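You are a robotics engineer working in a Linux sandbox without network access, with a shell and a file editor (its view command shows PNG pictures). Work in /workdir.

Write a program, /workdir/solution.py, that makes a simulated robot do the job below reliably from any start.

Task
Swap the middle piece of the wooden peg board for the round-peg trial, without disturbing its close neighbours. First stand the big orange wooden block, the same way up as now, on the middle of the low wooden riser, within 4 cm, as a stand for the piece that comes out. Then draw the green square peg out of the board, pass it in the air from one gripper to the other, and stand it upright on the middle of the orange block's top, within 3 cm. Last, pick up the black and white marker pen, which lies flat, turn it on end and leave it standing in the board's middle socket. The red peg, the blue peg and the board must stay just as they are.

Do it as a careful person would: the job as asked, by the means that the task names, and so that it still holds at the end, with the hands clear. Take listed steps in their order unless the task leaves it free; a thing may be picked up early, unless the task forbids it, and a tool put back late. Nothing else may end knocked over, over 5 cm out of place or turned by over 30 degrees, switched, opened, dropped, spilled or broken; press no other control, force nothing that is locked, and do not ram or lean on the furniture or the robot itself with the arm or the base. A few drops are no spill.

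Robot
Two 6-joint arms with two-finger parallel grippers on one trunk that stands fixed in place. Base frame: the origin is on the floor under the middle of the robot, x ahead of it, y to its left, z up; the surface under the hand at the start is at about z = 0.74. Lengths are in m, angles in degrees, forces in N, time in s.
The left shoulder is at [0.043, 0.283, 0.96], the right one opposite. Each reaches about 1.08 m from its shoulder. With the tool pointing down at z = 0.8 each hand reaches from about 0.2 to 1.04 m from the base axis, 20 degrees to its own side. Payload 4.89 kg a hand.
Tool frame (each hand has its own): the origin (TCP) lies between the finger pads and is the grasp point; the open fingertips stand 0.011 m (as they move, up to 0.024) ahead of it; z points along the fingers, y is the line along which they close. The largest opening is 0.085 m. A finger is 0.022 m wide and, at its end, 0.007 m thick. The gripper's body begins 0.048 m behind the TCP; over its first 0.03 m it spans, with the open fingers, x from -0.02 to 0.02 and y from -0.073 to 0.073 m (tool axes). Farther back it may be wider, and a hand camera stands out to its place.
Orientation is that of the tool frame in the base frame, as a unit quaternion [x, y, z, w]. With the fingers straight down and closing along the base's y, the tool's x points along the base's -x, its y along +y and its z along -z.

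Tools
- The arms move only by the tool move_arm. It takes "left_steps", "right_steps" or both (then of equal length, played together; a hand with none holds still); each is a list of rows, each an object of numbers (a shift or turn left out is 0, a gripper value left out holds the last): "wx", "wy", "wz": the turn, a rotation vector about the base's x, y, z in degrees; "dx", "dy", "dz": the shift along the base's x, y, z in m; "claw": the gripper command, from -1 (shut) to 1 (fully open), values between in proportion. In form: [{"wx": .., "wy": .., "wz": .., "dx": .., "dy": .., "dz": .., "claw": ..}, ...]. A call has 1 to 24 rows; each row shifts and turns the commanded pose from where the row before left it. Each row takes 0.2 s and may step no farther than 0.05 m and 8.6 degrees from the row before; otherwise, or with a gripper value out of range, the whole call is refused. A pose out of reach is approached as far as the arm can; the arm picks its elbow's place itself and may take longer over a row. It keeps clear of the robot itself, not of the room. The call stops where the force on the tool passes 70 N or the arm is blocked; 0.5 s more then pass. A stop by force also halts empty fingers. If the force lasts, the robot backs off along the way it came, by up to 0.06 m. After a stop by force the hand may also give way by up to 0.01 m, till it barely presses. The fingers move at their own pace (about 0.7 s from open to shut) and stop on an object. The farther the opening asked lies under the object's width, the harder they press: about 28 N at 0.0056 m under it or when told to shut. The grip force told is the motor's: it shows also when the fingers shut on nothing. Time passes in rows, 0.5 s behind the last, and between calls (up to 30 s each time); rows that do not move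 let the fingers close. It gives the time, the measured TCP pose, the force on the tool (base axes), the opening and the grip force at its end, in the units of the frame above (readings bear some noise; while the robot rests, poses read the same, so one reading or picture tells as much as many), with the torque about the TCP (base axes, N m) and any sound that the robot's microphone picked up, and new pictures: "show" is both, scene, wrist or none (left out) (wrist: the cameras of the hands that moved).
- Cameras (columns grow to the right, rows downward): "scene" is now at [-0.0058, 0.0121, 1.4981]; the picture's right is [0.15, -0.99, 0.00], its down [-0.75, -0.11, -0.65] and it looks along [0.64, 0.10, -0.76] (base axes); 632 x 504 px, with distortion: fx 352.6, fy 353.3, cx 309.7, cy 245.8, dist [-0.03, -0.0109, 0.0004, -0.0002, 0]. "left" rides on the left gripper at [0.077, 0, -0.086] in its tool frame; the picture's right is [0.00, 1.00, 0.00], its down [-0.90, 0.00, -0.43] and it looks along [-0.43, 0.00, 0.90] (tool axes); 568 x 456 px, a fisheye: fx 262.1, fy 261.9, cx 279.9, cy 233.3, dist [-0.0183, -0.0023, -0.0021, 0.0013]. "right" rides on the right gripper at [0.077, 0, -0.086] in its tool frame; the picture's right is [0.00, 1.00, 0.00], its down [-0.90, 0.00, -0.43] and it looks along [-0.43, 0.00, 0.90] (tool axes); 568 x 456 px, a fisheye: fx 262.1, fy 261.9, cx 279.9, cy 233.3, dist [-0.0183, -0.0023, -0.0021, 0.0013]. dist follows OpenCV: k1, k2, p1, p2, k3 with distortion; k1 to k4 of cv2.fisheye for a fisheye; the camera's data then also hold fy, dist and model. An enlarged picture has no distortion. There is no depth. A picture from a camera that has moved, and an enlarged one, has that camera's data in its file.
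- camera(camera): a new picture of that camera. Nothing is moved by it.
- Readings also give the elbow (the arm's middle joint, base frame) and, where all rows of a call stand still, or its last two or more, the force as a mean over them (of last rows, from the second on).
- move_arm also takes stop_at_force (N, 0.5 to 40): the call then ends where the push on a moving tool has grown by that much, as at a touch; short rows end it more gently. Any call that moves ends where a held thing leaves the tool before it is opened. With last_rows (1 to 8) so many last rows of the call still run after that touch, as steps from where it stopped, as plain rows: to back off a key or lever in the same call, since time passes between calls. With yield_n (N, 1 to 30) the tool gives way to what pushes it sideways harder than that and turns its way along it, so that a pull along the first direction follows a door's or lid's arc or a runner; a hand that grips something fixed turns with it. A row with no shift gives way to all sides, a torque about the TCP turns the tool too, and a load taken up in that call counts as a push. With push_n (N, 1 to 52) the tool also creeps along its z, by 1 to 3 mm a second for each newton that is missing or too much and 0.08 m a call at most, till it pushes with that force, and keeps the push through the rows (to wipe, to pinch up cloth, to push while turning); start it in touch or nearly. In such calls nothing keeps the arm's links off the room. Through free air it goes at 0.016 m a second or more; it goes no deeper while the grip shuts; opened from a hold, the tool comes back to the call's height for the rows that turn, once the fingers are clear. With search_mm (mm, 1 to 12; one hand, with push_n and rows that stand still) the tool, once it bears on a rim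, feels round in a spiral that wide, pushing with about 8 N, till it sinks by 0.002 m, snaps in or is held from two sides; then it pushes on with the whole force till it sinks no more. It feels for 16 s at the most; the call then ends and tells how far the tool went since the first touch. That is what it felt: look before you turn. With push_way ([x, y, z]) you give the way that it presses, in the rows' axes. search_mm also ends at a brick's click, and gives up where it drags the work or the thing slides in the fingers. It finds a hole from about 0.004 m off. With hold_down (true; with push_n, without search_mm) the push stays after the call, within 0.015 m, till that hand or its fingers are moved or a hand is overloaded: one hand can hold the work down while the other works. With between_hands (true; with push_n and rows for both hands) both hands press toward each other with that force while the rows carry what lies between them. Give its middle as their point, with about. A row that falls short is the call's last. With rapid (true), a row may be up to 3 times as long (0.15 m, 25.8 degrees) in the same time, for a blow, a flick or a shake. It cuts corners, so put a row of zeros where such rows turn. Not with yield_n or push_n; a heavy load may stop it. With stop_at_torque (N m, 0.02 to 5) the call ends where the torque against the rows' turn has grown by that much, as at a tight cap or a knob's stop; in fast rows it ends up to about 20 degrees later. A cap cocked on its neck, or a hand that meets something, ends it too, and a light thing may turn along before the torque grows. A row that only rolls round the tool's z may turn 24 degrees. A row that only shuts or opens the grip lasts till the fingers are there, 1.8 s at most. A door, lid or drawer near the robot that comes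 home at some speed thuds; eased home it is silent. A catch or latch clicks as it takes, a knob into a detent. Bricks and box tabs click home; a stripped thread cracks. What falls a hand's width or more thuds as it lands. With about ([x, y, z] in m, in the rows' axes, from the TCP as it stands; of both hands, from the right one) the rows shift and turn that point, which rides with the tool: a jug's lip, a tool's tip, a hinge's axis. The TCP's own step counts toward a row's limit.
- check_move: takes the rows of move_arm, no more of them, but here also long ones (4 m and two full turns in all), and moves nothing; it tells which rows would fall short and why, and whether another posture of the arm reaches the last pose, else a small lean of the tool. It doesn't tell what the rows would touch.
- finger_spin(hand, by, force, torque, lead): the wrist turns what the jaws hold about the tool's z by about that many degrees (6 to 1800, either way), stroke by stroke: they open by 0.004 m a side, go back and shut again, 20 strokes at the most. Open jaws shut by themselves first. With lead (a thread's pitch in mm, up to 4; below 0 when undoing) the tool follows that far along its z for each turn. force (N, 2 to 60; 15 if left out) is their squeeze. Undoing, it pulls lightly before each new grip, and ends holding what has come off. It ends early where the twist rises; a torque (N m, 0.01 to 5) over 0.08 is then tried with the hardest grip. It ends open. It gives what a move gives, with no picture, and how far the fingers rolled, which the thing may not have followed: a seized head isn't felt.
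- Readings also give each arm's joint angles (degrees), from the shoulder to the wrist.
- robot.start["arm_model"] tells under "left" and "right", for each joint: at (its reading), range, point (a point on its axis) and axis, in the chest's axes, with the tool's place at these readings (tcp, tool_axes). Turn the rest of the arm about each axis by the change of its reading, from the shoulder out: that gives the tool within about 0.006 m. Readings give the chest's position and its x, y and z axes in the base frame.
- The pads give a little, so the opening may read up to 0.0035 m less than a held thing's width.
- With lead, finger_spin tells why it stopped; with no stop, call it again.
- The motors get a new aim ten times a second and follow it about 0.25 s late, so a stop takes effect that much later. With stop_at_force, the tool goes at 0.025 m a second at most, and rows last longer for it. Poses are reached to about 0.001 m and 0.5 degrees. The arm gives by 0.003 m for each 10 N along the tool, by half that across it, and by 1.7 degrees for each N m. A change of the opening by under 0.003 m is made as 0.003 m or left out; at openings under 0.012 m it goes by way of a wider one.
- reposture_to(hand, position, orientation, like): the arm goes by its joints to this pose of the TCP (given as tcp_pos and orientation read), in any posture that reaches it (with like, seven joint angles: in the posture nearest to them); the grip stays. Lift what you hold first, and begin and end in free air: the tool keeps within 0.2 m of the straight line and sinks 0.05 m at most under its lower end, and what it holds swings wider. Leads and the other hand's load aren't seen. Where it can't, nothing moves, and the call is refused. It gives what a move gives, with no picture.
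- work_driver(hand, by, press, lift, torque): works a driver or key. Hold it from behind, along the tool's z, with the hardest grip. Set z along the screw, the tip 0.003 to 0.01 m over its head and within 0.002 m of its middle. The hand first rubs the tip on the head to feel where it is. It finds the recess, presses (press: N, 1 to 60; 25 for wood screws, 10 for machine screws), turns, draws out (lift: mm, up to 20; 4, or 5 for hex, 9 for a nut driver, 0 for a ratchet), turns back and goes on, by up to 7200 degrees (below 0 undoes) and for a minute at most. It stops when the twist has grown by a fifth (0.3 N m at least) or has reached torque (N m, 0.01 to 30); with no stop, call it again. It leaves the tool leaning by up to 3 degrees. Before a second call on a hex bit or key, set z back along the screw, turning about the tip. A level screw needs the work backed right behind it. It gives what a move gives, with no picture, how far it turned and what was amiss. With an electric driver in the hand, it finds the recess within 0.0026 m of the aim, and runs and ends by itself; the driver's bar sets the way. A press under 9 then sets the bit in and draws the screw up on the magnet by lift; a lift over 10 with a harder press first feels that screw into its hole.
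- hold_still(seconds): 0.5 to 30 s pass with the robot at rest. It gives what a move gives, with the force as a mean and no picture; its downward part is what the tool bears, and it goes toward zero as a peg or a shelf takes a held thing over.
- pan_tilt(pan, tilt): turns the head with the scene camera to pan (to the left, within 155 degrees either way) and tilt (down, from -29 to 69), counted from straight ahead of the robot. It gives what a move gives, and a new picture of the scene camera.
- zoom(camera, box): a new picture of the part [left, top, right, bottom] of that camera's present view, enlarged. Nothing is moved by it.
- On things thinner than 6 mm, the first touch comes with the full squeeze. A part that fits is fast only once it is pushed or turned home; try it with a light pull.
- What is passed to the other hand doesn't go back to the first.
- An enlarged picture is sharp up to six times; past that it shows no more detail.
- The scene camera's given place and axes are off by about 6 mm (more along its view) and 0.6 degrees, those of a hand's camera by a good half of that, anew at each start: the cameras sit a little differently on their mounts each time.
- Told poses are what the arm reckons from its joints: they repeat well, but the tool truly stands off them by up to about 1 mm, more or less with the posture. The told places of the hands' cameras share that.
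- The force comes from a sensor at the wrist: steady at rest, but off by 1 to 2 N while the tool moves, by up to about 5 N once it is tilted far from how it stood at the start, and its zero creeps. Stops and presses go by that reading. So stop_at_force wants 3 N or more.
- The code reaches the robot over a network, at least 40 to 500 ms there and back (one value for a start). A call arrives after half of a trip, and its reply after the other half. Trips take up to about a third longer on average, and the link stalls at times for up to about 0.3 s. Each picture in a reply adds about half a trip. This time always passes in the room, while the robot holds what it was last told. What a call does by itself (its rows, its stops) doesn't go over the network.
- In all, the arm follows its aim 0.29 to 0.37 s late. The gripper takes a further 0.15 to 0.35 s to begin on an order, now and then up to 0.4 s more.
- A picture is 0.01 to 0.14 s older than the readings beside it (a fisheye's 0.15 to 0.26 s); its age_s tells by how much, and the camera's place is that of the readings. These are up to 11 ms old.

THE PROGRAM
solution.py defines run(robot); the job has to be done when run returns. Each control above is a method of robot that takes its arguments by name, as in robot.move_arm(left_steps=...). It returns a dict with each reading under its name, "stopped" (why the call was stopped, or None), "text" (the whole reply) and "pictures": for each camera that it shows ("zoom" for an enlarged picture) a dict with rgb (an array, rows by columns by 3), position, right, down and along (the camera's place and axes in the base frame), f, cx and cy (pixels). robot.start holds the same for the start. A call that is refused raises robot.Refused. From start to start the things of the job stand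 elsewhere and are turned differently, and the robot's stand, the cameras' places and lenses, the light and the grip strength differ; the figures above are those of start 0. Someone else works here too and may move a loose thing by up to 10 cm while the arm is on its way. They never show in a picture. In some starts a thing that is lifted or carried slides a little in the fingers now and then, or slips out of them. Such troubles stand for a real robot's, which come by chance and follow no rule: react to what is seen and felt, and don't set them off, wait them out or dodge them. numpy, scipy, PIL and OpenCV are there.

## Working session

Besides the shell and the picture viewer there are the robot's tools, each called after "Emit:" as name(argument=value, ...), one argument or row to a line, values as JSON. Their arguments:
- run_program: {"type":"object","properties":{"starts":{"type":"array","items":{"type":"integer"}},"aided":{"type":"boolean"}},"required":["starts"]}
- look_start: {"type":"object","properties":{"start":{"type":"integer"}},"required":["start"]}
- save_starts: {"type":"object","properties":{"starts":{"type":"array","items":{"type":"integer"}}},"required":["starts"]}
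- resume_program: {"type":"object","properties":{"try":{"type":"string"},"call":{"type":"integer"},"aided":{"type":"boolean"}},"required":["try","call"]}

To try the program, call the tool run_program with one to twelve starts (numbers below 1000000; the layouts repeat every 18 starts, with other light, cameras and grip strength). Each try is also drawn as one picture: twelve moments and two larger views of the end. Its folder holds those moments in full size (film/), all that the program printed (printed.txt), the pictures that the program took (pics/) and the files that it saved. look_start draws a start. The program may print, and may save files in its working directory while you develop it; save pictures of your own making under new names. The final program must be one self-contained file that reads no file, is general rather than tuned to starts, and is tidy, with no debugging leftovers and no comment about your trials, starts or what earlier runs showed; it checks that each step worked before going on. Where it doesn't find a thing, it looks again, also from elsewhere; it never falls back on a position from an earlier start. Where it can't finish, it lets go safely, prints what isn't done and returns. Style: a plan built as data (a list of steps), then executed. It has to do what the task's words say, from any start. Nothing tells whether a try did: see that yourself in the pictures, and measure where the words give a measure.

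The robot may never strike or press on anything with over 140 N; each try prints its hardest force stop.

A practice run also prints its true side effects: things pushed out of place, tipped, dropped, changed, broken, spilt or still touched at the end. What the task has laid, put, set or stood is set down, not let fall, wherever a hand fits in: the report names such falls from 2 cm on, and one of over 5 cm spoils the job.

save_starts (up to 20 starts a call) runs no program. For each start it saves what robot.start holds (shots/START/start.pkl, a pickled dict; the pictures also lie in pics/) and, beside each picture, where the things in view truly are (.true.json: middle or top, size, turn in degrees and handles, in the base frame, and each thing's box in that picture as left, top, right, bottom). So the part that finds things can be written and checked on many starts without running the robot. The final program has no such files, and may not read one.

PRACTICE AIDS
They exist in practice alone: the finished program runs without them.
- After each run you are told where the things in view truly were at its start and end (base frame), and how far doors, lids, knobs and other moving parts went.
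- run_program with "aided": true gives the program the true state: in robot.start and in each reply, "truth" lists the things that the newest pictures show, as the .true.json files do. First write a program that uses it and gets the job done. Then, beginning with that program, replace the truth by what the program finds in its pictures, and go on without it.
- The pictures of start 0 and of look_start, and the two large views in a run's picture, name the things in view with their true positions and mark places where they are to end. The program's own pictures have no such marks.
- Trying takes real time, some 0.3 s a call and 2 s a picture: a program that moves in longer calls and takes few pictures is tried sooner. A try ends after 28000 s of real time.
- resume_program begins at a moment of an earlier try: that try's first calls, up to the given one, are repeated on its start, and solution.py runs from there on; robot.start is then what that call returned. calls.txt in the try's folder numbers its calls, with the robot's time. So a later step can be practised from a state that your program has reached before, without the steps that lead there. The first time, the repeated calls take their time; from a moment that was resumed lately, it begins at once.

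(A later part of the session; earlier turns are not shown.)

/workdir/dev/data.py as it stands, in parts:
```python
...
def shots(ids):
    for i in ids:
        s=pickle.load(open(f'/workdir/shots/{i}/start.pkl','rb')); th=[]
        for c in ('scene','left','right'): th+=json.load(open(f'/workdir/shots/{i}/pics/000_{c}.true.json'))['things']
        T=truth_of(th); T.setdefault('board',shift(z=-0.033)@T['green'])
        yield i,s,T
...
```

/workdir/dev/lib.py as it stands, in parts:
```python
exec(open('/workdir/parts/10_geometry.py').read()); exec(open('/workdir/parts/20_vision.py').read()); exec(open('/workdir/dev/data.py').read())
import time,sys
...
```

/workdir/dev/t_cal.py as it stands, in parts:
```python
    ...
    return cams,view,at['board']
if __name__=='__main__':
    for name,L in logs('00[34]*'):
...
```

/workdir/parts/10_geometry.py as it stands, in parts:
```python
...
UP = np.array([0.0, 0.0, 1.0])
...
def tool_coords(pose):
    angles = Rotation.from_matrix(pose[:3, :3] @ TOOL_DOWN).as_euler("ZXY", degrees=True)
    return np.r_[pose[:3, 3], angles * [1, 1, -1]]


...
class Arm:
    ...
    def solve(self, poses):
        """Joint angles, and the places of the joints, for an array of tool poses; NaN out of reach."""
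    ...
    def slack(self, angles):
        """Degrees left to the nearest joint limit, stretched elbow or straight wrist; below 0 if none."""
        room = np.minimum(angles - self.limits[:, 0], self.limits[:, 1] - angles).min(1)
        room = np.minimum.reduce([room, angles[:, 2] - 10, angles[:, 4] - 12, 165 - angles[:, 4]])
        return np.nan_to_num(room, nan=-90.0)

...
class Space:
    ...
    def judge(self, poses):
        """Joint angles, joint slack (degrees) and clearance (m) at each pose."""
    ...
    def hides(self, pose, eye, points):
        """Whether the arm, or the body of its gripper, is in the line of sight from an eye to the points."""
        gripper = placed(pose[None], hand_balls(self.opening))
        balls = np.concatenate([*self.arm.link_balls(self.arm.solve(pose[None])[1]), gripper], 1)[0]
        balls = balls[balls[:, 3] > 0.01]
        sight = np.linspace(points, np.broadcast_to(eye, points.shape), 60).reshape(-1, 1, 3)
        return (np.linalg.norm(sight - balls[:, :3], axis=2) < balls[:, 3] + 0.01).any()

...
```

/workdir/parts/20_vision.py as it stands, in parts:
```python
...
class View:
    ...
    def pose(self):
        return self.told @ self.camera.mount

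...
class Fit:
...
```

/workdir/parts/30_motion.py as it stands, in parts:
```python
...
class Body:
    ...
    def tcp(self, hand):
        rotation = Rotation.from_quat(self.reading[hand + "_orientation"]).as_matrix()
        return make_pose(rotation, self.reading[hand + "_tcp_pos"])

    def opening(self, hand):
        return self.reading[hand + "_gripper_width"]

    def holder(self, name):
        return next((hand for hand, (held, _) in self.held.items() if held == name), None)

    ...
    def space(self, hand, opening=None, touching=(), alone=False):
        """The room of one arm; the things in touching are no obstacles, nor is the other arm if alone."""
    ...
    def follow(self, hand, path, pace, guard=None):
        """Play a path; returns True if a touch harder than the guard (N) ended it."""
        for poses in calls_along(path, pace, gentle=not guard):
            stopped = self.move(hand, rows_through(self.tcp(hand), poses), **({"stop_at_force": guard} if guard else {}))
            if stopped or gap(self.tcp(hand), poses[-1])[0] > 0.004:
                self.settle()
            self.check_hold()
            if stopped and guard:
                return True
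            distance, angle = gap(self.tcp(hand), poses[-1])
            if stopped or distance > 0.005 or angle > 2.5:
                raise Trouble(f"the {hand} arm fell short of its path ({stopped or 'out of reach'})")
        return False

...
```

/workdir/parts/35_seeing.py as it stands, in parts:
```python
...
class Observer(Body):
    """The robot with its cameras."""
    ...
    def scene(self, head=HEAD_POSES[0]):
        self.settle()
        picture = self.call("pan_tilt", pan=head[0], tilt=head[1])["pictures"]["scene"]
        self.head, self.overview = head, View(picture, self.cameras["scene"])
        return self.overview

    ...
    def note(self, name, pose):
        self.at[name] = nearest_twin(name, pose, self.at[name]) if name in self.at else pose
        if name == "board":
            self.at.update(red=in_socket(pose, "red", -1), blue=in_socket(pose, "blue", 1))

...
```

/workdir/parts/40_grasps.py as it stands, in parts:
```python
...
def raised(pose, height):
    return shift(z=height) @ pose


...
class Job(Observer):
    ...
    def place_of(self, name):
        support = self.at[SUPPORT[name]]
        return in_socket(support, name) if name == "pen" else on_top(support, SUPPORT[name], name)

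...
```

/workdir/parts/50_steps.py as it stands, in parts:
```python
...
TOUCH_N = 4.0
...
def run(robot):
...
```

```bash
    """Find the things, and learn from the red and blue pegs how each camera sits on its mount."""
    job.rest()
    for name in ("board", "riser", "block"):
        job.find(name, UNSURE_HEIGHT)
    job.at["green"] = in_socket(job.at["board"], "green")
    views = job.close_up(job.at["board"], 0.14)
    for hand in HANDS:
        for pose in job.viewpoints(hand, job.at["green"][:3, 3] + 0.02 * UP, 3):
            job.go(hand, pose)
            views.append(job.view(hand))
        job.rest()
    for spread in (0.009, 0.004, 0.002):
        fits = [track(LOOKS["board"], job.at["board"], view, spread, UNSURE_HEIGHT) for view in views]
        fits = [fit for fit in fits if fit.match > 0.5]
        if len(fits) < 3:
            raise Trouble("the board's pegs do not show clearly")
        job.note("board", calibrate(job.at["board"], fits))
    job.at["green"] = in_socket(job.at["board"], "green")
    if not job.spot("riser", [job.scene()], TABLE):
        job.find("riser")
    job.spot("pen", [job.overview], TABLE)


def aim(job, name):
    """Bring an open hand over a thing, following it until it keeps still; returns the hand and its grip."""
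    hand, grip = job.choose_grip(name)
    for _ in range(8):
        job.rest([OTHER[hand]])
        job.set_fingers(hand, OPENING[name])
        job.go(hand, raised(grip, HOVER))
        before = job.at[name]
        if not job.spot_again(name, [job.view(hand)]):
            raise Trouble(f"the {name} is not where it was")
        distance, angle = gap(before, job.at[name])
        grip = job.at[name] @ inverse(before) @ grip
        if distance > 0.015 or angle > 8:
            hand, grip = job.choose_grip(name)
        elif distance < 0.004 and angle < 3:
            job.slide(hand, raised(grip, 0.04))
            if job.still_there(name, job.view(hand)):
                return hand, grip
            job.slide(hand, raised(grip, HOVER))
    raise Trouble(f"the {name} does not keep still")


def set_down(job, hand, depth):
    """Lower a held thing until it touches, let go and withdraw."""
    name = job.held[hand][0]
    job.slide(hand, raised(job.tcp(hand), -depth), 0.003, TOUCH_N)
    job.release(hand, OPENING[name])
    job.slide(hand, withdrawn(name, job.tcp(hand)))


def pick(job, name):
    if job.holder(name):
        return
    job.rest()
    job.find(name)
    hand, grip = aim(job, name)
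    if job.slide(hand, grip, 0.005, guard=6) or not job.grasp(hand, name):
        job.set_fingers(hand, OPENING[name])
        job.slide(hand, raised(job.tcp(hand), HOVER))
        raise Trouble(f"the fingers missed the {name}")
    lift = CLEARANCE + 0.025 * (name == "green")
    job.slide(hand, raised(job.tcp(hand), lift), 0.008)
    if job.check_grip(hand) > LOOSE_GRIP:
        set_down(job, hand, lift)
        raise Trouble(f"the {name} slid in the fingers")


def hand_over(job, name):
    giver = job.holder(name)
    taker = OTHER[giver]
    if giver == job.taker:
        return
    job.rest()
    job.go(giver, job.choose_meeting(giver))
    job.check_grip(giver)
    job.set_fingers(taker, OPENING[name])
    for _ in range(4):
        job.go(taker, taking_grip(job.where(name), job.tcp(giver)) @ APPROACH)
        if job.check_grip(giver, [taker]) < 0.005:
            break
    if job.slide(taker, taking_grip(job.where(name), job.tcp(giver)), 0.005, guard=6) or not job.grasp(taker, name):
        job.set_fingers(taker, OPENING[name])
        job.slide(taker, job.tcp(taker) @ APPROACH)
        raise Trouble("the second hand missed the peg")
    job.release(giver, OPENING[name])
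    job.taker = taker
    job.slide(giver, job.tcp(giver) @ APPROACH)
    job.rest()
    job.check_grip(taker)


def put_aside(job, hand):
    """Set a held thing down on the nearest free part of the table."""
    name = job.held[hand][0]
    thing, size = job.where(name), size_of(name)
    spots = grid(0.03, (0.32, -0.35), (0.7, 0.55))
    spots = spots[job.room_around(spots) > size.max() / 2 + 0.03]
    spots[:, 2] = TABLE_Z + CLEARANCE + half_height(thing, size)
    space = job.space(hand, OPENING[name], (name,), alone=True)
    for way in sorted(spots - thing[:3, 3], key=np.linalg.norm):
        goal = shift(*way) @ job.tcp(hand)
        if ease(space, descent(raised(goal, -CLEARANCE), HOVER)) is not None:
            job.go(hand, goal)
            return set_down(job, hand, 2 * CLEARANCE)
    raise Trouble(f"there is no room to put the {name} aside")


def carry(job, name, goal):
    """Carry a held thing low, and see that it is still well held before it has to rise."""
    hand = job.holder(name)
    path = job.route(hand, goal)
    rise = np.argmax(path[:, 2, 3] > path[0, 2, 3] + 0.015) - 2
    if name == "block" and rise > 6:
        job.follow(hand, path[:rise], 0.028)
        if job.check_grip(hand) > LOOSE_GRIP:
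            put_aside(job, hand)
            raise Trouble(f"the {name} slid in the fingers")
        path = path[rise - 1:]
    job.follow(hand, path, 0.028)


def confirm(job, name, hand_views=()):
    """See that a thing stands at its place."""
    place = job.place_of(name)
    views = [*hand_views, *job.close_up(place, 0.12)]
    if name == "pen":
        flipped = job.at[name][2, 2] < 0
        fit = fit_in_socket(LOOKS[name], place @ turn("x", 180 * flipped), views)
        stands = fit.match > 0.35
    else:
        if not job.spot_again(name, views, 0.06):
            job.rest()
            job.find(name)
        offset = job.at[name][:3, 3] - place[:3, 3]
        stands = np.linalg.norm(offset) < NEAR_ENOUGH[name] and abs(offset[2]) < 0.01 and lean(job.at[name]) < 10
    if not stands:
        job.placed.discard(name)
        raise Trouble(f"the {name} does not stand at its place", name)
    job.placed.add(name)


def put(job, name):
    hand, height = job.holder(name), PAUSE_HEIGHT[name]
    pose = job.choose_place(name)
    carry(job, name, raised(pose, height))
    for _ in range(4):
        job.check_grip(hand)
        thing, place = end_down(job.where(name), job.tcp(hand)), job.place_of(name)
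        pose = upright(shift(*place[:3, 3]) @ make_pose(thing[:3, :3]), place[2, 3]) @ inverse(thing) @ job.tcp(hand)
        distance, angle = gap(raised(pose, height), job.tcp(hand))
        if distance < 0.004 and angle < 2.5:
            break
        if ease(job.space(hand, OPENING[name], (name,)), [*descent(pose, height), withdrawn(name, pose)]) is None:
            pose = job.choose_place(name)
        job.go(hand, raised(pose, height))
    job.slide(hand, raised(pose, height))
    touched = (job.slide(hand, raised(pose, 0.008), 0.004, TOUCH_N)
               or job.slide(hand, raised(pose, -0.012), 0.001, TOUCH_N))
    if not touched or job.tcp(hand)[2, 3] - pose[2, 3] > 0.02:
        job.slide(hand, raised(pose, height))
        raise Trouble(f"the {name} did not touch down where it should")
    job.release(hand, OPENING[name])
    job.slide(hand, withdrawn(name, job.tcp(hand)), 0.01)
    confirm(job, name, [job.view(hand)])


def finish(job, _):
    job.rest()
    for name in ("block", "green", "pen"):
        confirm(job, name)


@dataclass(frozen=True)
class Step:
    title: str
    action: callable
    thing: str = None


PLAN = [
    Step("find the things and calibrate the cameras", survey),
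    Step("pick up the orange block", pick, "block"),
    Step("stand the block on the middle of the riser", put, "block"),
    Step("draw the green peg out of the board", pick, "green"),
    Step("pass the peg to the other gripper", hand_over, "green"),
    Step("stand the peg on the middle of the block", put, "green"),
    Step("pick up the marker pen", pick, "pen"),
    Step("stand the pen in the middle socket", put, "pen"),
    Step("take the hands clear and check the result", finish),
]


def back_off(job):
    """Lift the empty hands away from whatever they are near."""
    for hand in HANDS:
        if hand not in job.held and job.tcp(hand)[2, 3] < 1.0:
            job.slide(hand, job.tcp(hand) @ shift(z=-0.06))
    job.rest()


def let_go(job):
    for hand in list(job.held):
        put_aside(job, hand)
    back_off(job)


def attempt(action, *arguments):
    """Run an action; returns the trouble that it met, if any."""
    try:
        action(*arguments)
    except Trouble as trouble:
        return trouble
    return None


def run(robot):
    job, index, setbacks = Job(robot), 0, Counter()
    while index < len(PLAN):
        step = PLAN[index]
        job.setbacks = setbacks[step.thing]
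        trouble = None if step.thing in job.placed else attempt(step.action, job, step.thing)
        if trouble is None:
            index += 1
            continue
        thing = trouble.thing or step.thing
        print(f"{step.title}: {trouble}")
        setbacks[thing] += 1
        if setbacks[thing] > MOST_SETBACKS:
            attempt(let_go, job)
            print("Not done:", "; ".join(step.title for step in PLAN[index:] if step.thing not in job.placed))
            return
        attempt(back_off, job)
        if thing and not job.holder(thing):
            index = [step.thing for step in PLAN].index(thing)
    print("The job is done.")
EOF
sed -i 's/^from dataclasses import dataclass, field/from collections import Counter\nfrom dataclasses import dataclass, field/' parts/10_geometry.py
cat > dev/hooks.py <<'EOF'


# ======== development hooks (not part of the final program)
import pickle, sys, traceback
np.set_printoptions(suppress=True,linewidth=200)
NAMES={"wooden block":"block","wooden riser":"riser","peg board":"board","red square peg":"red","green square peg":"green","blue square peg":"blue","marker pen":"pen"}
LOG=[]; _call=Body.call; LAST={}
def _tag():
    names=[f.name for f in traceback.extract_stack() if f.name in ("survey","aim","pick","hand_over","put","carry","confirm","finish","check_grip","find","put_aside","set_down","back_off","still_there")]
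    return "/".join(names)
def call(self,control,**a):
    r=_call(self,control,**a); tag=_tag()
    if r.get("pictures"):
        LOG.append(dict(tag=tag,pictures={k:dict(p,rgb=cv2.imencode(".png",p["rgb"])[1]) for k,p in r["pictures"].items()},truth=r.get("truth"),reading={k:v for k,v in self.reading.items() if k.startswith(("left_","right_","clock"))},held=dict(self.held),at=dict(self.at),cams={n:(c.mount,c.wood) for n,c in self.cameras.items()}))
    if r.get("stopped"): print(f"{self.reading['clock']:6.1f}   stopped:",tag,r["stopped"][:90])
    if control=="check_move" and "fall short" in r["text"]: print("   CHECK",tag,r["text"][-200:])
    for t in r.get("truth") or []:
        n=NAMES.get(t["name"])
        if n and "centre" in t:
            h=self.holder(n); c=np.array(t["centre"]); self.__dict__.setdefault("true",{})[n]=t
            if h:
                i=apply(inverse(self.tcp(h)),c[None])[0]
                if (n,h) in LAST and np.linalg.norm(i-LAST[n,h])>0.0035: print(f"{self.reading['clock']:6.1f}   TRUE SLIDE {n} in {h} {(LAST[n,h]*1000).round()} -> {(i*1000).round()} tilt {t['tilt']} z {c[2]} {tag}")
                if (n,h) not in LAST or np.linalg.norm(i-LAST[n,h])>0.0035: LAST[n,h]=i
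                LAST.pop(n,None)
            else:
                for h in HANDS: LAST.pop((n,h),None)
                if n in LAST and np.linalg.norm(c-LAST[n])>0.003: print(f"{self.reading['clock']:6.1f}   TRUE MOVE {n} {LAST[n]} -> {c} tilt {t['tilt']} {tag}")
                if n not in LAST or np.linalg.norm(c-LAST[n])>0.003: LAST[n]=c
    return r
Body.call=call
def _err(self,n):
    t=getattr(self,"true",{}).get(n)
    return "" if t is None or (n not in self.at and not self.holder(n)) else f"err {((self.where(n)[:3,3]-t['centre'])*1000).round(1)} true tilt {t['tilt']}"
def _wrap(cls,name,show):
    f=getattr(cls,name)
    def g(self,*a,**k):
        r=f(self,*a,**k); print(f"{self.reading['clock']:6.1f} {name}",show(self,r,*a)); return r
    setattr(cls,name,g)
FITS=[]; _best=best_fit
def best_fit(*a,**k):
    f=_best(*a,**k); FITS.append(f); return f
def _m():
    s=" m "+"/".join(f"{f.match:.2f}" for f in FITS[-3:]); FITS.clear(); return s
_wrap(Observer,"spot",lambda s,r,n,*a:f"{n} {r} {_err(s,n)}"+_m())
_wrap(Observer,"still_there",lambda s,r,n,*a:f"{n} {r}"+_m())
_wrap(Observer,"check_grip",lambda s,r,h,*a:f"{h} {s.held[h][0]} slid {r*1000:.1f} lean {lean(s.where(s.held[h][0])):.1f} {_err(s,s.held[h][0])}"+_m())
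_wrap(Body,"grasp",lambda s,r,h,n:f"{h} {n} {r} {s.opening(h)}")
_wrap(Job,"choose_grip",lambda s,r,n:f"{n} {r[0]} {tool_coords(r[1]).round(3)}")
_wrap(Job,"choose_place",lambda s,r,n:f"{n} {tool_coords(r).round(3)}")
_wrap(Job,"choose_meeting",lambda s,r,n:f"{n} {tool_coords(r).round(3)}")
_sock=fit_in_socket
def fit_in_socket(*a):
    f=_sock(*a); print("       in socket",f.pose[:3,3].round(4),f"lean {lean(f.pose):.1f}"+_m()); return f
_run=run
def run(robot):
    try: _run(robot)
    except Exception: traceback.print_exc(file=sys.stdout)
    pickle.dump(LOG,open("log.pkl","wb"))
    print("."*10+"\n"*3000)
EOF
cat > build.sh <<'EOF'
#!/bin/sh
cd /workdir
python3 - "$@" <<'PY'
import sys,glob
s="\n\n\n".join(open(f).read().strip("\n") for f in sorted(glob.glob("parts/*.py")))+"\n"
if sys.argv[1:]==["dev"]: s+=open("dev/hooks.py").read()
open("solution.py","w").write(s)
PY
EOF
chmod +x build.sh; ./build.sh dev; python3 -c "import solution"; wc -l solution.py
```

```text
1565 solution.py
```

```bash
cd /workdir && wc -l parts/*.py && cat > dev/fake.py <<'EOF'
# a purely kinematic stand-in, to try the planner without the simulator
import glob,sys,time
for f in sorted(glob.glob('/workdir/parts/*.py')): exec(compile(open(f).read(),f,'exec'))
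exec(open('/workdir/dev/data.py').read())
np.set_printoptions(suppress=True,precision=2,linewidth=250)
class Fake:
    class Refused(Exception): pass
    def __init__(s,start):
        s.start=start; s.r={k:v for k,v in s.start.items() if k.startswith(('left_','right_','clock'))}; s.n=0
    def rep(s,**k): s.n+=1; return {**s.r,'stopped':None,'text':'',**k}
    def move_arm(s,left_steps=None,right_steps=None,**k):
        for h,rows in(('left',left_steps),('right',right_steps)):
            if not rows: continue
            assert len(rows)<=24
            for r in rows:
                d=np.array([r.get(a,0) for a in('dx','dy','dz')]); w=np.array([r.get(a,0) for a in('wx','wy','wz')])
                assert np.linalg.norm(d)<=0.05 and np.linalg.norm(w)<=8.6,(d,w)
                s.r[h+'_tcp_pos']=list(np.array(s.r[h+'_tcp_pos'])+d)
                s.r[h+'_orientation']=list((Rotation.from_rotvec(w,degrees=True)*Rotation.from_quat(s.r[h+'_orientation'])).as_quat())
                if 'claw' in r:
                    if r['claw']==-1: s.r[h+'_gripper_width']={0.085:0.054,0.062:0.029,0.056:0.017}[round(s.r[h+'_gripper_width'],3)]
                    else: s.r[h+'_gripper_width']=(r['claw']+1)/2*0.085
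                s.r['clock']+=0.2
                if k.get('stop_at_force')==TOUCH_N and abs(d[2])<0.0015 and r is rows[7]: return s.rep(stopped='touch')
        return s.rep()
    def hold_still(s,**k): return s.rep()
    def check_move(s,**k): return s.rep()
    def pan_tilt(s,**k): return s.rep(pictures={'scene':s.start['pictures']['scene']})
TRUTH={}; OUT=[]
def spot(self,name,views,region,freedom=None):
    if self.overview is None: self.scene()
    if name not in self.at or name in TRUTH.get('fresh',()): self.note(name,TRUTH[name])
    return True
Observer.spot=spot; Observer.view=lambda s,h:None; Observer.close_up=lambda s,*a:[None]; Observer.still_there=lambda *a:True; Observer.check_grip=lambda *a:0.0
def track(look,pose,*a): return Fit(pose,1,[])
def calibrate(b,f): return b
def fit_in_socket(l,p,v): return Fit(p,1,[])
def wrap(name):
    f=getattr(Job,name)
    def g(s,*a):
        t=time.time(); r=f(s,*a); p=r[1] if isinstance(r,tuple) else r
        h=r[0] if isinstance(r,tuple) else s.holder(a[0]) or a[0]
        extra=''
        if name=='choose_place' and a[0]=='pen':
            sp=s.space(h,0.056,('pen',),alone=True); pen=raised(s.place_of('pen'),0.055)
            extra=f' hid {sp.hides(raised(p,0.055),s.overview.pose()[:3,3],pen[:3,3]-np.outer((0.02,0.06),UP))} clr {sp.judge(p[None])[2][0]:.3f}'
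        OUT.append(f"{name[7]}:{a[0][0]}{h[0].upper()} {tool_coords(p)[[3,5]].round()} sl{s.arms[h].slack(s.arms[h].solve(p[None])[0])[0]:.0f}"+(f' {p[:2,3]}' if name=='choose_meeting' else '')+extra+f' {time.time()-t:.0f}s'); return r
    setattr(Job,name,g)
for n in('choose_grip','choose_place','choose_meeting'): wrap(n)
if __name__=='__main__':
    for i,s,T in shots(map(int,sys.argv[1:])):
        TRUTH.clear(); TRUTH.update(T); OUT.clear(); t=time.time(); f=Fake(s); print('==',i,end=' '); run(f); print('   ',' | '.join(OUT),'calls',f.n,'clock',round(f.r['clock']),'cpu',round(time.time()-t,1),flush=True)
EOF
(python3 dev/fake.py 0 1 2 3 4 5 6 7 8 > /tmp/a.txt 2>&1 & python3 dev/fake.py 9 10 11 12 13 14 15 16 17 > /tmp/b.txt 2>&1; wait); cat /tmp/a.txt /tmp/b.txt
```

```text
  353 parts/10_geometry.py
  409 parts/20_vision.py
  179 parts/30_motion.py
  136 parts/35_seeing.py
  177 parts/40_grasps.py
  247 parts/50_steps.py
 1501 total
== 0 The job is done.
    g:bR [-52.  -0.] sl29 1s | p:bR [-70.  -0.] sl51 0s | g:gR [-90. -12.] sl50 1s | m:rR [ 20. -12.] sl35 [0.56 0.2 ] 0s | p:gL [-50.  65.] sl52 0s | g:pL [-84. -45.] sl32 1s | p:pL [-90.  45.] sl36 hid False clr 0.022 0s calls 96 clock 138 cpu 5.0
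== 1 The job is done.
    g:bR [ 33. -18.] sl48 1s | p:bR [-110.  -18.] sl37 0s | g:gL [ 90. -12.] sl58 1s | m:lL [ 80. -12.] sl27 [0.36 0.16] 0s | p:gR [20. 65.] sl62 0s | g:pR [-166.  -45.] sl22 0s | p:pR [90. 45.] sl33 hid False clr 0.022 0s calls 98 clock 143 cpu 4.5
== 2 The job is done.
    g:bR [ 78. -18.] sl40 2s | p:bR [120. -18.] sl36 0s | g:gL [ 90. -12.] sl54 1s | m:lL [ 70. -12.] sl46 [0.48 0.12] 0s | p:gR [10. 65.] sl63 0s | g:pL [-101.  -45.] sl32 0s | p:pL [-90.  45.] sl36 hid False clr 0.022 0s calls 97 clock 138 cpu 4.6
== 3 The job is done.
    g:bL [-37.  18.] sl34 1s | p:bL [-20.  18.] sl39 0s | g:gR [-90. -12.] sl48 1s | m:rR [  0. -12.] sl68 [ 0.64 -0.08] 0s | p:gL [-20.  65.] sl59 0s | g:pL [-87. -45.] sl28 0s | p:pL [-90.  45.] sl34 hid False clr 0.022 0s calls 95 clock 136 cpu 4.5
== 4 The job is done.
    g:bR [ 48. -18.] sl41 2s | p:bR [130. -18.] sl36 0s | g:gR [-90. -12.] sl63 1s | m:rR [-80. -12.] sl32 [ 0.4  -0.16] 0s | p:gL [-50.  65.] sl40 0s | g:pL [ 25. -45.] sl29 0s | p:pL [-90.  45.] sl34 hid False clr 0.022 0s calls 96 clock 138 cpu 4.9
== 5 The job is done.
    g:bR [57. -0.] sl33 2s | p:bR [30. -0.] sl48 0s | g:gL [ 90. -12.] sl54 1s | m:lL [ 10. -12.] sl59 [0.56 0.24] 0s | p:gR [30. 65.] sl54 0s | g:pL [ 70. -45.] sl25 1s | p:pL [-90.  45.] sl34 hid False clr 0.022 0s calls 95 clock 137 cpu 5.2
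== 6 The job is done.
    g:bR [ 61. -18.] sl52 2s | p:bR [-140.  -18.] sl29 0s | g:gL [ 90. -12.] sl61 1s | m:lL [ 10. -12.] sl66 [0.6  0.24] 0s | p:gR [30. 65.] sl51 0s | g:pR [125. -45.] sl36 1s | p:pR [90. 45.] sl33 hid False clr 0.022 0s calls 97 clock 142 cpu 5.1
== 7 The job is done.
    g:bL [ 13. -44.] sl57 2s | p:bL [130. -44.] sl27 0s | g:gR [-90. -12.] sl45 1s | m:rR [-60. -12.] sl66 [ 0.56 -0.04] 0s | p:gL [-50.  65.] sl37 0s | g:pL [-21. -45.] sl47 0s | p:pL [-90.  45.] sl34 hid False clr 0.022 0s calls 96 clock 137 cpu 4.2
== 8 The job is done.
    g:bL [ 13. -36.] sl50 2s | p:bL [140. -36.] sl23 0s | g:gR [-90. -12.] sl31 1s | m:rR [  0. -12.] sl73 [0.56 0.  ] 0s | p:gL [-30.  65.] sl50 0s | g:pL [ 90. -45.] sl48 0s | p:pL [90. 45.] sl33 hid False clr 0.022 0s calls 98 clock 138 cpu 4.5
== 9 The job is done.
    g:bR [-102.   -0.] sl38 2s | p:bR [-120.   -0.] sl43 0s | g:gL [ 90. -12.] sl49 1s | m:lL [ -0. -12.] sl68 [0.64 0.08] 0s | p:gR [-10.  65.] sl63 0s | g:pL [-128.  -45.] sl25 0s | p:pL [-90.  45.] sl38 hid False clr 0.022 0s calls 96 clock 143 cpu 4.6
== 10 The job is done.
    g:bR [-87.  18.] sl31 2s | p:bR [-30.  18.] sl36 0s | g:gL [ 90. -12.] sl55 1s | m:lL [ 70. -12.] sl52 [0.52 0.12] 0s | p:gR [-10.  65.] sl58 0s | g:pL [ 70. -45.] sl20 1s | p:pL [-90.  45.] sl36 hid False clr 0.022 0s calls 97 clock 142 cpu 5.4
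== 11 The job is done.
    g:bR [-55.  -0.] sl29 2s | p:bR [-70.  -0.] sl30 0s | g:gL [ 90. -12.] sl55 1s | m:lL [ 10. -12.] sl61 [0.56 0.2 ] 0s | p:gR [-0. 65.] sl63 0s | g:pL [ -3. -45.] sl37 0s | p:pL [-90.  45.] sl36 hid False clr 0.022 0s calls 97 clock 138 cpu 4.9
== 12 The job is done.
    g:bL [ 13. -28.] sl37 1s | p:bL [130. -28.] sl33 0s | g:gR [-90. -12.] sl47 1s | m:rR [-60. -12.] sl66 [ 0.6  -0.04] 0s | p:gL [-40.  65.] sl46 0s | g:pL [-126.  -45.] sl22 0s | p:pL [-90.  45.] sl34 hid False clr 0.022 0s calls 94 clock 137 cpu 4.2
== 13 The job is done.
    g:bR [-86.  36.] sl34 2s | p:bR [10. 36.] sl32 0s | g:gL [ 90. -12.] sl67 1s | m:lL [ 70. -12.] sl46 [0.48 0.12] 0s | p:gR [10. 65.] sl49 0s | g:pL [ 12. -45.] sl68 0s | p:pL [-90.  45.] sl33 hid False clr 0.022 0s calls 96 clock 138 cpu 4.8
== 14 The job is done.
    g:bR [-71.  36.] sl43 2s | p:bR [10. 36.] sl34 0s | g:gR [-90. -12.] sl52 1s | m:rR [-70. -12.] sl52 [ 0.52 -0.12] 0s | p:gL [ 0. 65.] sl47 0s | g:pL [ 59. -45.] sl25 0s | p:pL [90. 45.] sl37 hid False clr 0.022 0s calls 94 clock 135 cpu 5.0
== 15 The job is done.
    g:bL [ 13. -44.] sl57 2s | p:bL [130. -44.] sl28 0s | g:gR [-90. -12.] sl43 1s | m:rR [-60. -12.] sl66 [ 0.56 -0.04] 0s | p:gL [-40.  65.] sl43 0s | g:pL [ 42. -45.] sl60 0s | p:pL [-90.  45.] sl34 hid False clr 0.022 0s calls 96 clock 135 cpu 4.4
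== 16 The job is done.
    g:bR [13. 18.] sl45 2s | p:bR [10. 18.] sl33 0s | g:gL [ 90. -12.] sl63 1s | m:lL [ 10. -12.] sl71 [0.64 0.28] 0s | p:gR [10. 65.] sl57 0s | g:pR [151. -45.] sl30 0s | p:pR [90. 45.] sl34 hid False clr 0.022 0s calls 97 clock 141 cpu 4.8
== 17 The job is done.
    g:bL [ 13. -44.] sl56 1s | p:bL [130. -44.] sl29 0s | g:gR [-90. -12.] sl40 1s | m:rR [-60. -12.] sl66 [ 0.6  -0.04] 0s | p:gL [-40.  65.] sl44 0s | g:pL [-111.  -45.] sl32 0s | p:pL [-90.  45.] sl34 hid False clr 0.022 0s calls 95 clock 138 cpu 3.9
```

Emit:
run_program(
  starts=[1,3,4,8],
  aided=true,
)

```text
start 1: the program ran to its end; ended at 315 s after 189 calls; force stops 0; side effects: none; picture: runs/007_start1/film.png
truly, at the start (base frame, m): wooden block middle [0.344, -0.057, 0.786], turned -147.0 degrees; wooden riser top [0.915, -0.188, 0.813], turned -90.0 degrees; green square peg middle [0.599, -0.05, 0.794], turned -90.0 degrees; marker pen middle [0.557, 0.216, 0.749], turned -166.0 degrees; middle peg socket top [0.599, -0.05, 0.752], turned -90.0 degrees; red square peg middle [0.599, 0.02, 0.794], turned -90.0 degrees; blue square peg middle [0.599, -0.12, 0.794], turned -90.0 degrees; loose 5 mm hex key middle [0.775, 0.371, 0.742], turned -65.0 degrees; 4 mm hex key middle [0.878, 0.393, 0.749], turned -101.0 degrees; 6 mm hex key middle [0.882, 0.394, 0.749], turned -101.0 degrees; dark hex key middle [0.716, 0.503, 0.741], turned 15.0 degrees; 7 mm hex key middle [0.886, 0.4, 0.746], turned -101.0 degrees; hex key holder middle [0.924, 0.41, 0.755], turned -101.0 degrees; 8 mm hex key middle [0.893, 0.411, 0.747], turned -101.0 degrees; peg board middle [0.599, -0.05, 0.761], turned -90.0 degrees; wooden riser middle [0.915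, -0.188, 0.776], turned -90.0 degrees
truly, at the end (base frame, m): wooden block middle [0.916, -0.187, 0.859], turned 80.0 degrees; wooden riser top [0.915, -0.188, 0.813], turned -90.0 degrees; green square peg middle [0.916, -0.188, 0.948], turned -161.0 degrees; marker pen middle [0.601, -0.048, 0.819], turned 150.0 degrees; middle peg socket top [0.599, -0.05, 0.752], turned -90.0 degrees; red square peg middle [0.599, 0.02, 0.794], turned -90.0 degrees; blue square peg middle [0.599, -0.12, 0.794], turned -90.0 degrees

start 3: the program ran to its end; ended at 463 s after 293 calls; force stops 0; side effects: none; picture: runs/007_start3/film.png
truly, at the start (base frame, m): wooden block middle [0.409, 0.022, 0.786], turned 143.0 degrees; wooden riser top [0.896, 0.049, 0.813], turned -90.0 degrees; green square peg middle [0.58, 0.187, 0.794], turned -90.0 degrees; marker pen middle [0.471, 0.54, 0.749], turned -87.0 degrees; middle peg socket top [0.58, 0.187, 0.752], turned -90.0 degrees; red square peg middle [0.58, 0.257, 0.794], turned -90.0 degrees; blue square peg middle [0.58, 0.117, 0.794], turned -90.0 degrees; peg board middle [0.58, 0.187, 0.761], turned -90.0 degrees; thin hex key middle [0.475, 0.69, 0.741], turned 97.0 degrees; dark hex key middle [0.666, 0.603, 0.741], turned 15.0 degrees; loose 5 mm hex key middle [0.725, 0.471, 0.742], turned -65.0 degrees; wooden riser middle [0.896, 0.049, 0.776], turned -90.0 degrees
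truly, at the end (base frame, m): wooden block middle [0.898, 0.05, 0.859], turned 160.0 degrees; wooden riser top [0.896, 0.049, 0.813], turned -90.0 degrees; green square peg middle [0.898, 0.05, 0.948], turned 160.0 degrees; marker pen middle [0.578, 0.187, 0.819], turned -85.0 degrees; middle peg socket top [0.58, 0.187, 0.752], turned -90.0 degrees; red square peg middle [0.58, 0.257, 0.794], turned -90.0 degrees; blue square peg middle [0.58, 0.117, 0.794], turned -90.0 degrees; dark hex key middle [0.666, 0.603, 0.741], turned 15.0 degrees
truly, parts that move: socket screw turns from 0 (shut) to 270 (open) degrees: 0 at the start, 0 to 0 on the way, 0 at the end

start 4: the program ran to its end; ended at 423 s after 201 calls; force stops 0; side effects: none; picture: runs/007_start4/film.png
truly, at the start (base frame, m): wooden block middle [0.301, -0.088, 0.786], turned 48.0 degrees; wooden riser top [0.896, -0.163, 0.813], turned -90.0 degrees; green square peg middle [0.58, -0.025, 0.794], turned -90.0 degrees; marker pen middle [0.281, 0.228, 0.749], turned -155.0 degrees; middle peg socket top [0.58, -0.025, 0.752], turned -90.0 degrees; red square peg middle [0.58, 0.045, 0.794], turned -90.0 degrees; blue square peg middle [0.58, -0.095, 0.794], turned -90.0 degrees; peg board middle [0.58, -0.025, 0.761], turned -90.0 degrees; loose 5 mm hex key middle [0.725, 0.321, 0.742], turned -65.0 degrees; wooden riser middle [0.896, -0.163, 0.776], turned -90.0 degrees; 4 mm hex key middle [0.828, 0.343, 0.749], turned -101.0 degrees
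truly, at the end (base frame, m): wooden block middle [0.898, -0.163, 0.859], turned 131.0 degrees; wooden riser top [0.896, -0.163, 0.813], turned -90.0 degrees; green square peg middle [0.897, -0.162, 0.948], turned -49.0 degrees; marker pen middle [0.582, -0.025, 0.819], turned 95.0 degrees; middle peg socket top [0.58, -0.025, 0.752], turned -90.0 degrees; red square peg middle [0.58, 0.045, 0.794], turned -90.0 degrees; blue square peg middle [0.58, -0.095, 0.794], turned -90.0 degrees; thin hex key middle [0.475, 0.54, 0.741], turned 97.0 degrees; dark hex key middle [0.666, 0.453, 0.741], turned 15.0 degrees
truly, parts that move: socket screw turns from 0 (shut) to 270 (open) degrees: 0 at the start, 0 to 0 on the way, 0 at the end

start 8: the program ran to its end; ended at 498 s after 238 calls; force stops 0; side effects: none; picture: runs/007_start8/film.png
truly, at the start (base frame, m): wooden block middle [0.439, 0.293, 0.786], turned 13.0 degrees; wooden riser top [0.996, 0.101, 0.813], turned -90.0 degrees; green square peg middle [0.68, 0.24, 0.794], turned -90.0 degrees; marker pen middle [0.441, 0.595, 0.749], turned 90.0 degrees; middle peg socket top [0.68, 0.24, 0.752], turned -90.0 degrees; red square peg middle [0.68, 0.31, 0.794], turned -90.0 degrees; blue square peg middle [0.68, 0.17, 0.794], turned -90.0 degrees; thin hex key middle [0.575, 0.69, 0.741], turned 97.0 degrees; dark hex key middle [0.766, 0.603, 0.741], turned 15.0 degrees; peg board middle [0.68, 0.24, 0.761], turned -90.0 degrees; loose 5 mm hex key middle [0.825, 0.471, 0.742], turned -65.0 degrees
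truly, at the end (base frame, m): wooden block middle [0.995, 0.103, 0.859], turned -60.0 degrees; wooden riser top [0.996, 0.101, 0.813], turned -90.0 degrees; green square peg middle [0.996, 0.105, 0.948], turned -40.0 degrees; marker pen middle [0.678, 0.213, 0.812], turned -90.0 degrees; middle peg socket top [0.68, 0.24, 0.752], turned -90.0 degrees; red square peg middle [0.68, 0.31, 0.794], turned -90.0 degrees; blue square peg middle [0.68, 0.17, 0.794], turned -90.0 degrees; thin hex key middle [0.575, 0.69, 0.741], turned 97.0 degrees
```

```bash
cd /workdir; for s in 1 3; do echo "=== $s"; grep -v '^\s*$' runs/007_start$s/printed.txt | cut -c1-170; done
```

```text
=== 1
   8.3 spot board True err [-1.   7.2 -2.6] true tilt 0 m 1.00
  11.6 spot riser True err [ 1.9 11.5 -4.9] true tilt 0 m 1.00
  13.1 spot block True err [ 3.3  3.2 -6.9] true tilt 0 m 1.00
  76.5 spot riser True err [0.9 2.9 0.4] true tilt 0 m 0.87/0.97/1.00
  76.5 spot pen True err [-0.3  0.4 -0. ] true tilt 0 m 0.81
  83.0 spot block True err [0.7 0.  0.4] true tilt 0 m 1.00
  83.0 choose_grip block right [  0.345  -0.057   0.814  32.846  -0.026 -18.008]
  90.7 spot block True err [-0.1  0.5  0.2] true tilt 0 m 1.00
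  94.5 still_there block True m 0.81
 100.2 grasp right block True 0.0547
 103.3 check_grip right block slid 1.2 lean 1.4 err [0.1 0.6 0.5] true tilt 0 m 0.54
 103.3 choose_place block [   0.915   -0.185    0.887 -100.158    1.161  -18.719]
 108.3 check_grip right block slid 0.2 lean 0.7 err [-0.3  0.5  0.6] true tilt 0 m 0.49
 118.4 check_grip right block slid 1.8 lean 1.8 err [0.2 1.5 0.1] true tilt 2 m 0.74
 125.9   stopped: put stopped in row 11 (right hand): the force on the tool changed by as much as was asked; the
 132.6 spot block True err [0.1 0.  0.3] true tilt 0 m 1.00
 139.7 spot green True err [0.4 1.3 0.3] true tilt 0 m 0.74/0.73/1.00
 139.7 choose_grip green left [  0.599  -0.049   0.833  87.332   0.001 -12.012]
 149.2 spot green True err [-0.3  0.6  0.2] true tilt 0 m 0.38/0.29/0.79
 153.0 still_there green True m 0.81
 158.8 grasp left green True 0.03
 162.5 check_grip left green slid 1.1 lean 0.1 err [-0.7  0.5  0.4] true tilt 0 m 0.72
 162.5 choose_meeting left [  0.36    0.16    0.892  79.809  -0.228 -12.1  ]
 169.6 check_grip left green slid 2.2 lean 1.2 err [-0.2  1.3 -0.9] true tilt 0 m 0.77
 178.1 check_grip left green slid 1.0 lean 1.0 err [-0.5  0.  -0.1] true tilt 0 m 0.80
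 187.1 grasp right green True 0.03
 195.9 check_grip right green slid 1.2 lean 0.4 err [-1.4 -0.8 -0.1] true tilt 0 m 0.57
 195.9 choose_place green [ 0.908 -0.191  0.936 19.578 -0.028 64.024]
 206.7 check_grip right green slid 1.0 lean 1.7 err [-1.   1.   0.1] true tilt 0 m 0.65
 214.0   stopped: put stopped in row 11 (right hand): the force on the tool changed by as much as was asked; the
 220.7 spot green True err [0.7 0.1 0.5] true tilt 0 m 0.99/0.59
 227.9 spot pen True err [-0.3  0.4 -0. ] true tilt 0 m 0.81
 227.9 choose_grip pen right [   0.545    0.213    0.767 -166.041   -0.     -45.   ]
 244.6 spot pen True err [-0.4 -1.1  0.1] true tilt 0 m 0.82
 247.2   TRUE MOVE pen [0.557 0.216 0.749] -> [0.61  0.168 0.75 ] tilt 126 pick/aim
 248.2 still_there pen False m 0.00
 252.4 spot pen True err [-0.1  1.2 -1.1] true tilt 126 m 0.66
 252.4 choose_grip pen left [   0.598    0.166    0.767 -166.223    0.     -45.   ]
 272.2 spot pen True err [-0.9  1.6 -1. ] true tilt 126 m 0.87
 275.8 still_there pen True m 0.82
 281.3 grasp left pen True 0.0167
 284.4 check_grip left pen slid 1.5 lean 90.9 err [-1.2  0.9 -2.4] true tilt 125 m 0.36
 284.4 choose_place pen [  0.599  -0.03    0.83  -89.819   0.09   45.702]
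 291.9 check_grip left pen slid 2.0 lean 1.2 err [-1.4 -0.6  0.5] true tilt 89 m 0.65
 299.8   stopped: put stopped in row 11 (left hand): the force on the tool changed by as much as was asked; the 
       in socket [ 0.5991 -0.0486  0.8196] lean 0.3 m 0.48
 313.2 spot block True err [ 1.6  1.  -0. ] true tilt 0 m 0.83
 313.2 spot green True err [ 1.5  1.3 -0.2] true tilt 0 m 1.00/0.28
       in socket [ 0.6022 -0.0489  0.8189] lean 5.1 m 0.68
The job is done.
..........
=== 3
   8.4 spot board True err [ 0.   7.4 -5.2] true tilt 0 m 1.00
  11.7 spot riser True err [-4.   5.3 -1.7] true tilt 0 m 1.00
  13.3 spot block True err [-0.8  7.4 -6.2] true tilt 0 m 1.00
  79.3 spot riser True err [ 2.6 -0.1  0.6] true tilt 0 m 0.86/0.97/1.00
  79.3 spot pen True err [ 5.7  3.4 -0. ] true tilt 0 m 0.83
  86.3 spot block True err [0.3 3.  0.4] true tilt 0 m 1.00
  86.3 choose_grip block left [  0.409   0.025   0.814 -36.348   0.021  17.997]
  94.8 spot block True err [-0.1 -0.2  0.2] true tilt 0 m 1.00
  98.6 still_there block True m 0.96
 104.4 grasp left block True 0.0552
 107.6 check_grip left block slid 2.0 lean 0.4 err [-1.6  1.7  0.5] true tilt 0 m 0.56
 107.6 choose_place block [  0.901   0.048   0.887 -20.151  -0.219  18.131]
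 112.7 check_grip left block slid 0.6 lean 0.4 err [-1.4  1.3  1.1] true tilt 0 m 0.50
 120.1 check_grip left block slid 2.9 lean 1.0 err [ 1.3 -0.9  0.5] true tilt 0 m 0.41
 127.6   stopped: put stopped in row 11 (left hand): the force on the tool changed by as much as was asked; the 
 134.3 spot block True err [ 0.5 -0.1  0.8] true tilt 0 m 1.00
 142.4 spot green True err [0.8 2.1 0.5] true tilt 0 m 0.71/0.79/1.00
 142.4 choose_grip green right [  0.581   0.189   0.833 -85.954  -0.001 -12.004]
 152.3 spot green True err [ 0.3 -0.2  0.3] true tilt 0 m 0.33/0.30/0.63
 156.5 spot green True err [ 0.2 -0.2  0.3] true tilt 0 m 0.33/0.25/0.60
 160.6 still_there green True m 0.61
 165.9 grasp right green True 0.0299
 169.8 check_grip right green slid 18.2 lean 0.6 err [ 0.4 -0.   1. ] true tilt 0 m 0.62
 174.8   stopped: pick/set_down stopped in row 14 (right hand): the force on the tool changed by as much as was asked; the
draw the green peg out of the board: the green slid in the fingers
 189.3 spot green True err [0.4 1.9 0.5] true tilt 0 m 0.72/0.80/1.00
 189.3 choose_grip green right [  0.581   0.189   0.833 -85.756  -0.    -22.001]
 198.8 spot green True err [-0.4 -0.1  0.3] true tilt 0 m 0.40/0.30/0.71
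 202.8 spot green True err [-0.1 -0.1  0.1] true tilt 0 m 0.33/0.28/0.75
 207.1 still_there green True m 0.63
 212.4 grasp right green True 0.0299
 216.3 check_grip right green slid 1.7 lean 0.7 err [-0.6  0.   1. ] true tilt 0 m 0.47
 216.3 choose_meeting right [  0.561  -0.119   0.893 -70.281  -0.707 -21.714]
 221.4   stopped: hand_over stopped in row 13 (right hand): the held thing left the tool; the commanded pose is now th
 221.4   TRUE SLIDE green in right [-15.   0.  36.] -> [ 12.   1. 122.] tilt 0 z 0.782 hand_over
pass the peg to the other gripper: the green slipped out of the right hand
 231.4 spot green True err [0.8 1.9 0.5] true tilt 0 m 1.00/0.87
 231.4 choose_grip green left [  0.514   0.056   0.821  97.769  -0.005 -12.019]
 240.3 spot green True err [0.3 1.  0.3] true tilt 0 m 0.67/0.30
 244.1 spot green True err [0.3 0.9 0.2] true tilt 0 m 0.64/0.35
 248.3 still_there green True m 0.83
 253.7 grasp left green True 0.0299
 257.5 check_grip left green slid 1.0 lean 0.1 err [-0.1  0.9 -0.4] true tilt 0 m 0.73
 257.5 choose_meeting left [  0.399   0.199   0.894  80.225   0.069 -11.543]
 263.4 check_grip left green slid 0.8 lean 0.4 err [ 1.4  1.8 -0.9] true tilt 0 m 0.84
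 272.6 check_grip left green slid 1.5 lean 0.6 err [0.3 1.4 0.2] true tilt 0 m 0.80
 281.5 grasp right green True 0.0299
 290.5 check_grip right green slid 0.6 lean 1.0 err [0.7 1.5 0.7] true tilt 0 m 0.63
 290.5 choose_place green [  0.889   0.054   0.936 -20.567   0.582  65.015]
 300.3   TRUE SLIDE green in right [-15.   0.   3.] -> [-11.  -0.   4.] tilt 2 z 0.98 put/carry
 301.4 check_grip right green slid 5.2 lean 0.7 err [ 2.9 -1.3 -0.9] true tilt 2 m 0.65
 305.0 check_grip right green slid 1.4 lean 0.7 err [ 1.4 -1.2  0.9] true tilt 2 m 0.54
 312.2   stopped: put stopped in row 11 (right hand): the force on the tool changed by as much as was asked; the
 319.1 spot green True err [-0.3 -1.1  0.9] true tilt 0 m 1.00/0.60
 327.6 spot pen True err [ 5.7  3.4 -0. ] true tilt 0 m 0.83
 327.6 choose_grip pen left [  0.477   0.531   0.767 -87.449   0.    -45.   ]
 340.2 spot pen True err [ 1.1 -0.5  0.3] true tilt 0 m 0.79
 343.9 spot pen True err [ 1.  -0.4  0.3] true tilt 0 m 0.80
 347.7 still_there pen True m 0.78
 353.4 grasp left pen True 0.0168
 355.2   stopped: pick stopped in row 7 (left hand): the held thing left the tool; the commanded pose is now the 
pick up the marker pen: the pen slipped out of the left hand
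 365.3 spot pen True err [ 5.2  3.5 -0. ] true tilt 0 m 0.83
 365.3 choose_grip pen left [  0.477   0.531   0.767 -87.834   0.    -45.   ]
 378.4 spot pen True err [0.7 0.1 0.2] true tilt 0 m 0.80
 382.1 spot pen True err [ 0.6 -0.2  0.3] true tilt 0 m 0.80
 384.9   TRUE MOVE pen [0.471 0.54  0.749] -> [0.44  0.467 0.749] tilt 0 pick/aim
 386.0 still_there pen False m 0.00
 390.4 spot pen False err [31.6 72.8  0.3] true tilt 0 m 0.38
pick up the marker pen: the pen is not where it was
 399.9 spot pen True err [ 4.9  3.9 -0. ] true tilt 0 m 0.82
 399.9 choose_grip pen left [  0.444   0.459   0.767 -92.234   0.    -45.   ]
 412.1 spot pen True err [ 0.8 -0.2  0.3] true tilt 0 m 0.78
 415.8 spot pen True err [ 0.8 -0.   0.3] true tilt 0 m 0.81
 419.6 still_there pen True m 0.77
 425.3 grasp left pen True 0.0168
 428.5 check_grip left pen slid 4.7 lean 86.8 err [ 1.1 -1.   4.1] true tilt 1 m 0.29
 428.5 choose_place pen [  0.58    0.2     0.831 -90.126   0.102  41.715]
 436.2 check_grip left pen slid 5.0 lean 2.5 err [ 1.7 -0.   0.5] true tilt 87 m 0.61
 439.7 check_grip left pen slid 0.3 lean 0.1 err [ 1.9  0.1 -0.1] true tilt 90 m 0.63
 448.2   stopped: put stopped in row 11 (left hand): the force on the tool changed by as much as was asked; the 
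       in socket [0.5797 0.1868 0.8194] lean 0.2 m 0.49
 461.6 spot block True err [ 1.9 -1.9  0.5] true tilt 0 m 0.83
 461.6 spot green True err [ 1.6 -1.4  0.3] true tilt 0 m 1.00/0.30
       in socket [0.583  0.1878 0.8186] lean 5.3 m 0.75
The job is done.
..........
```

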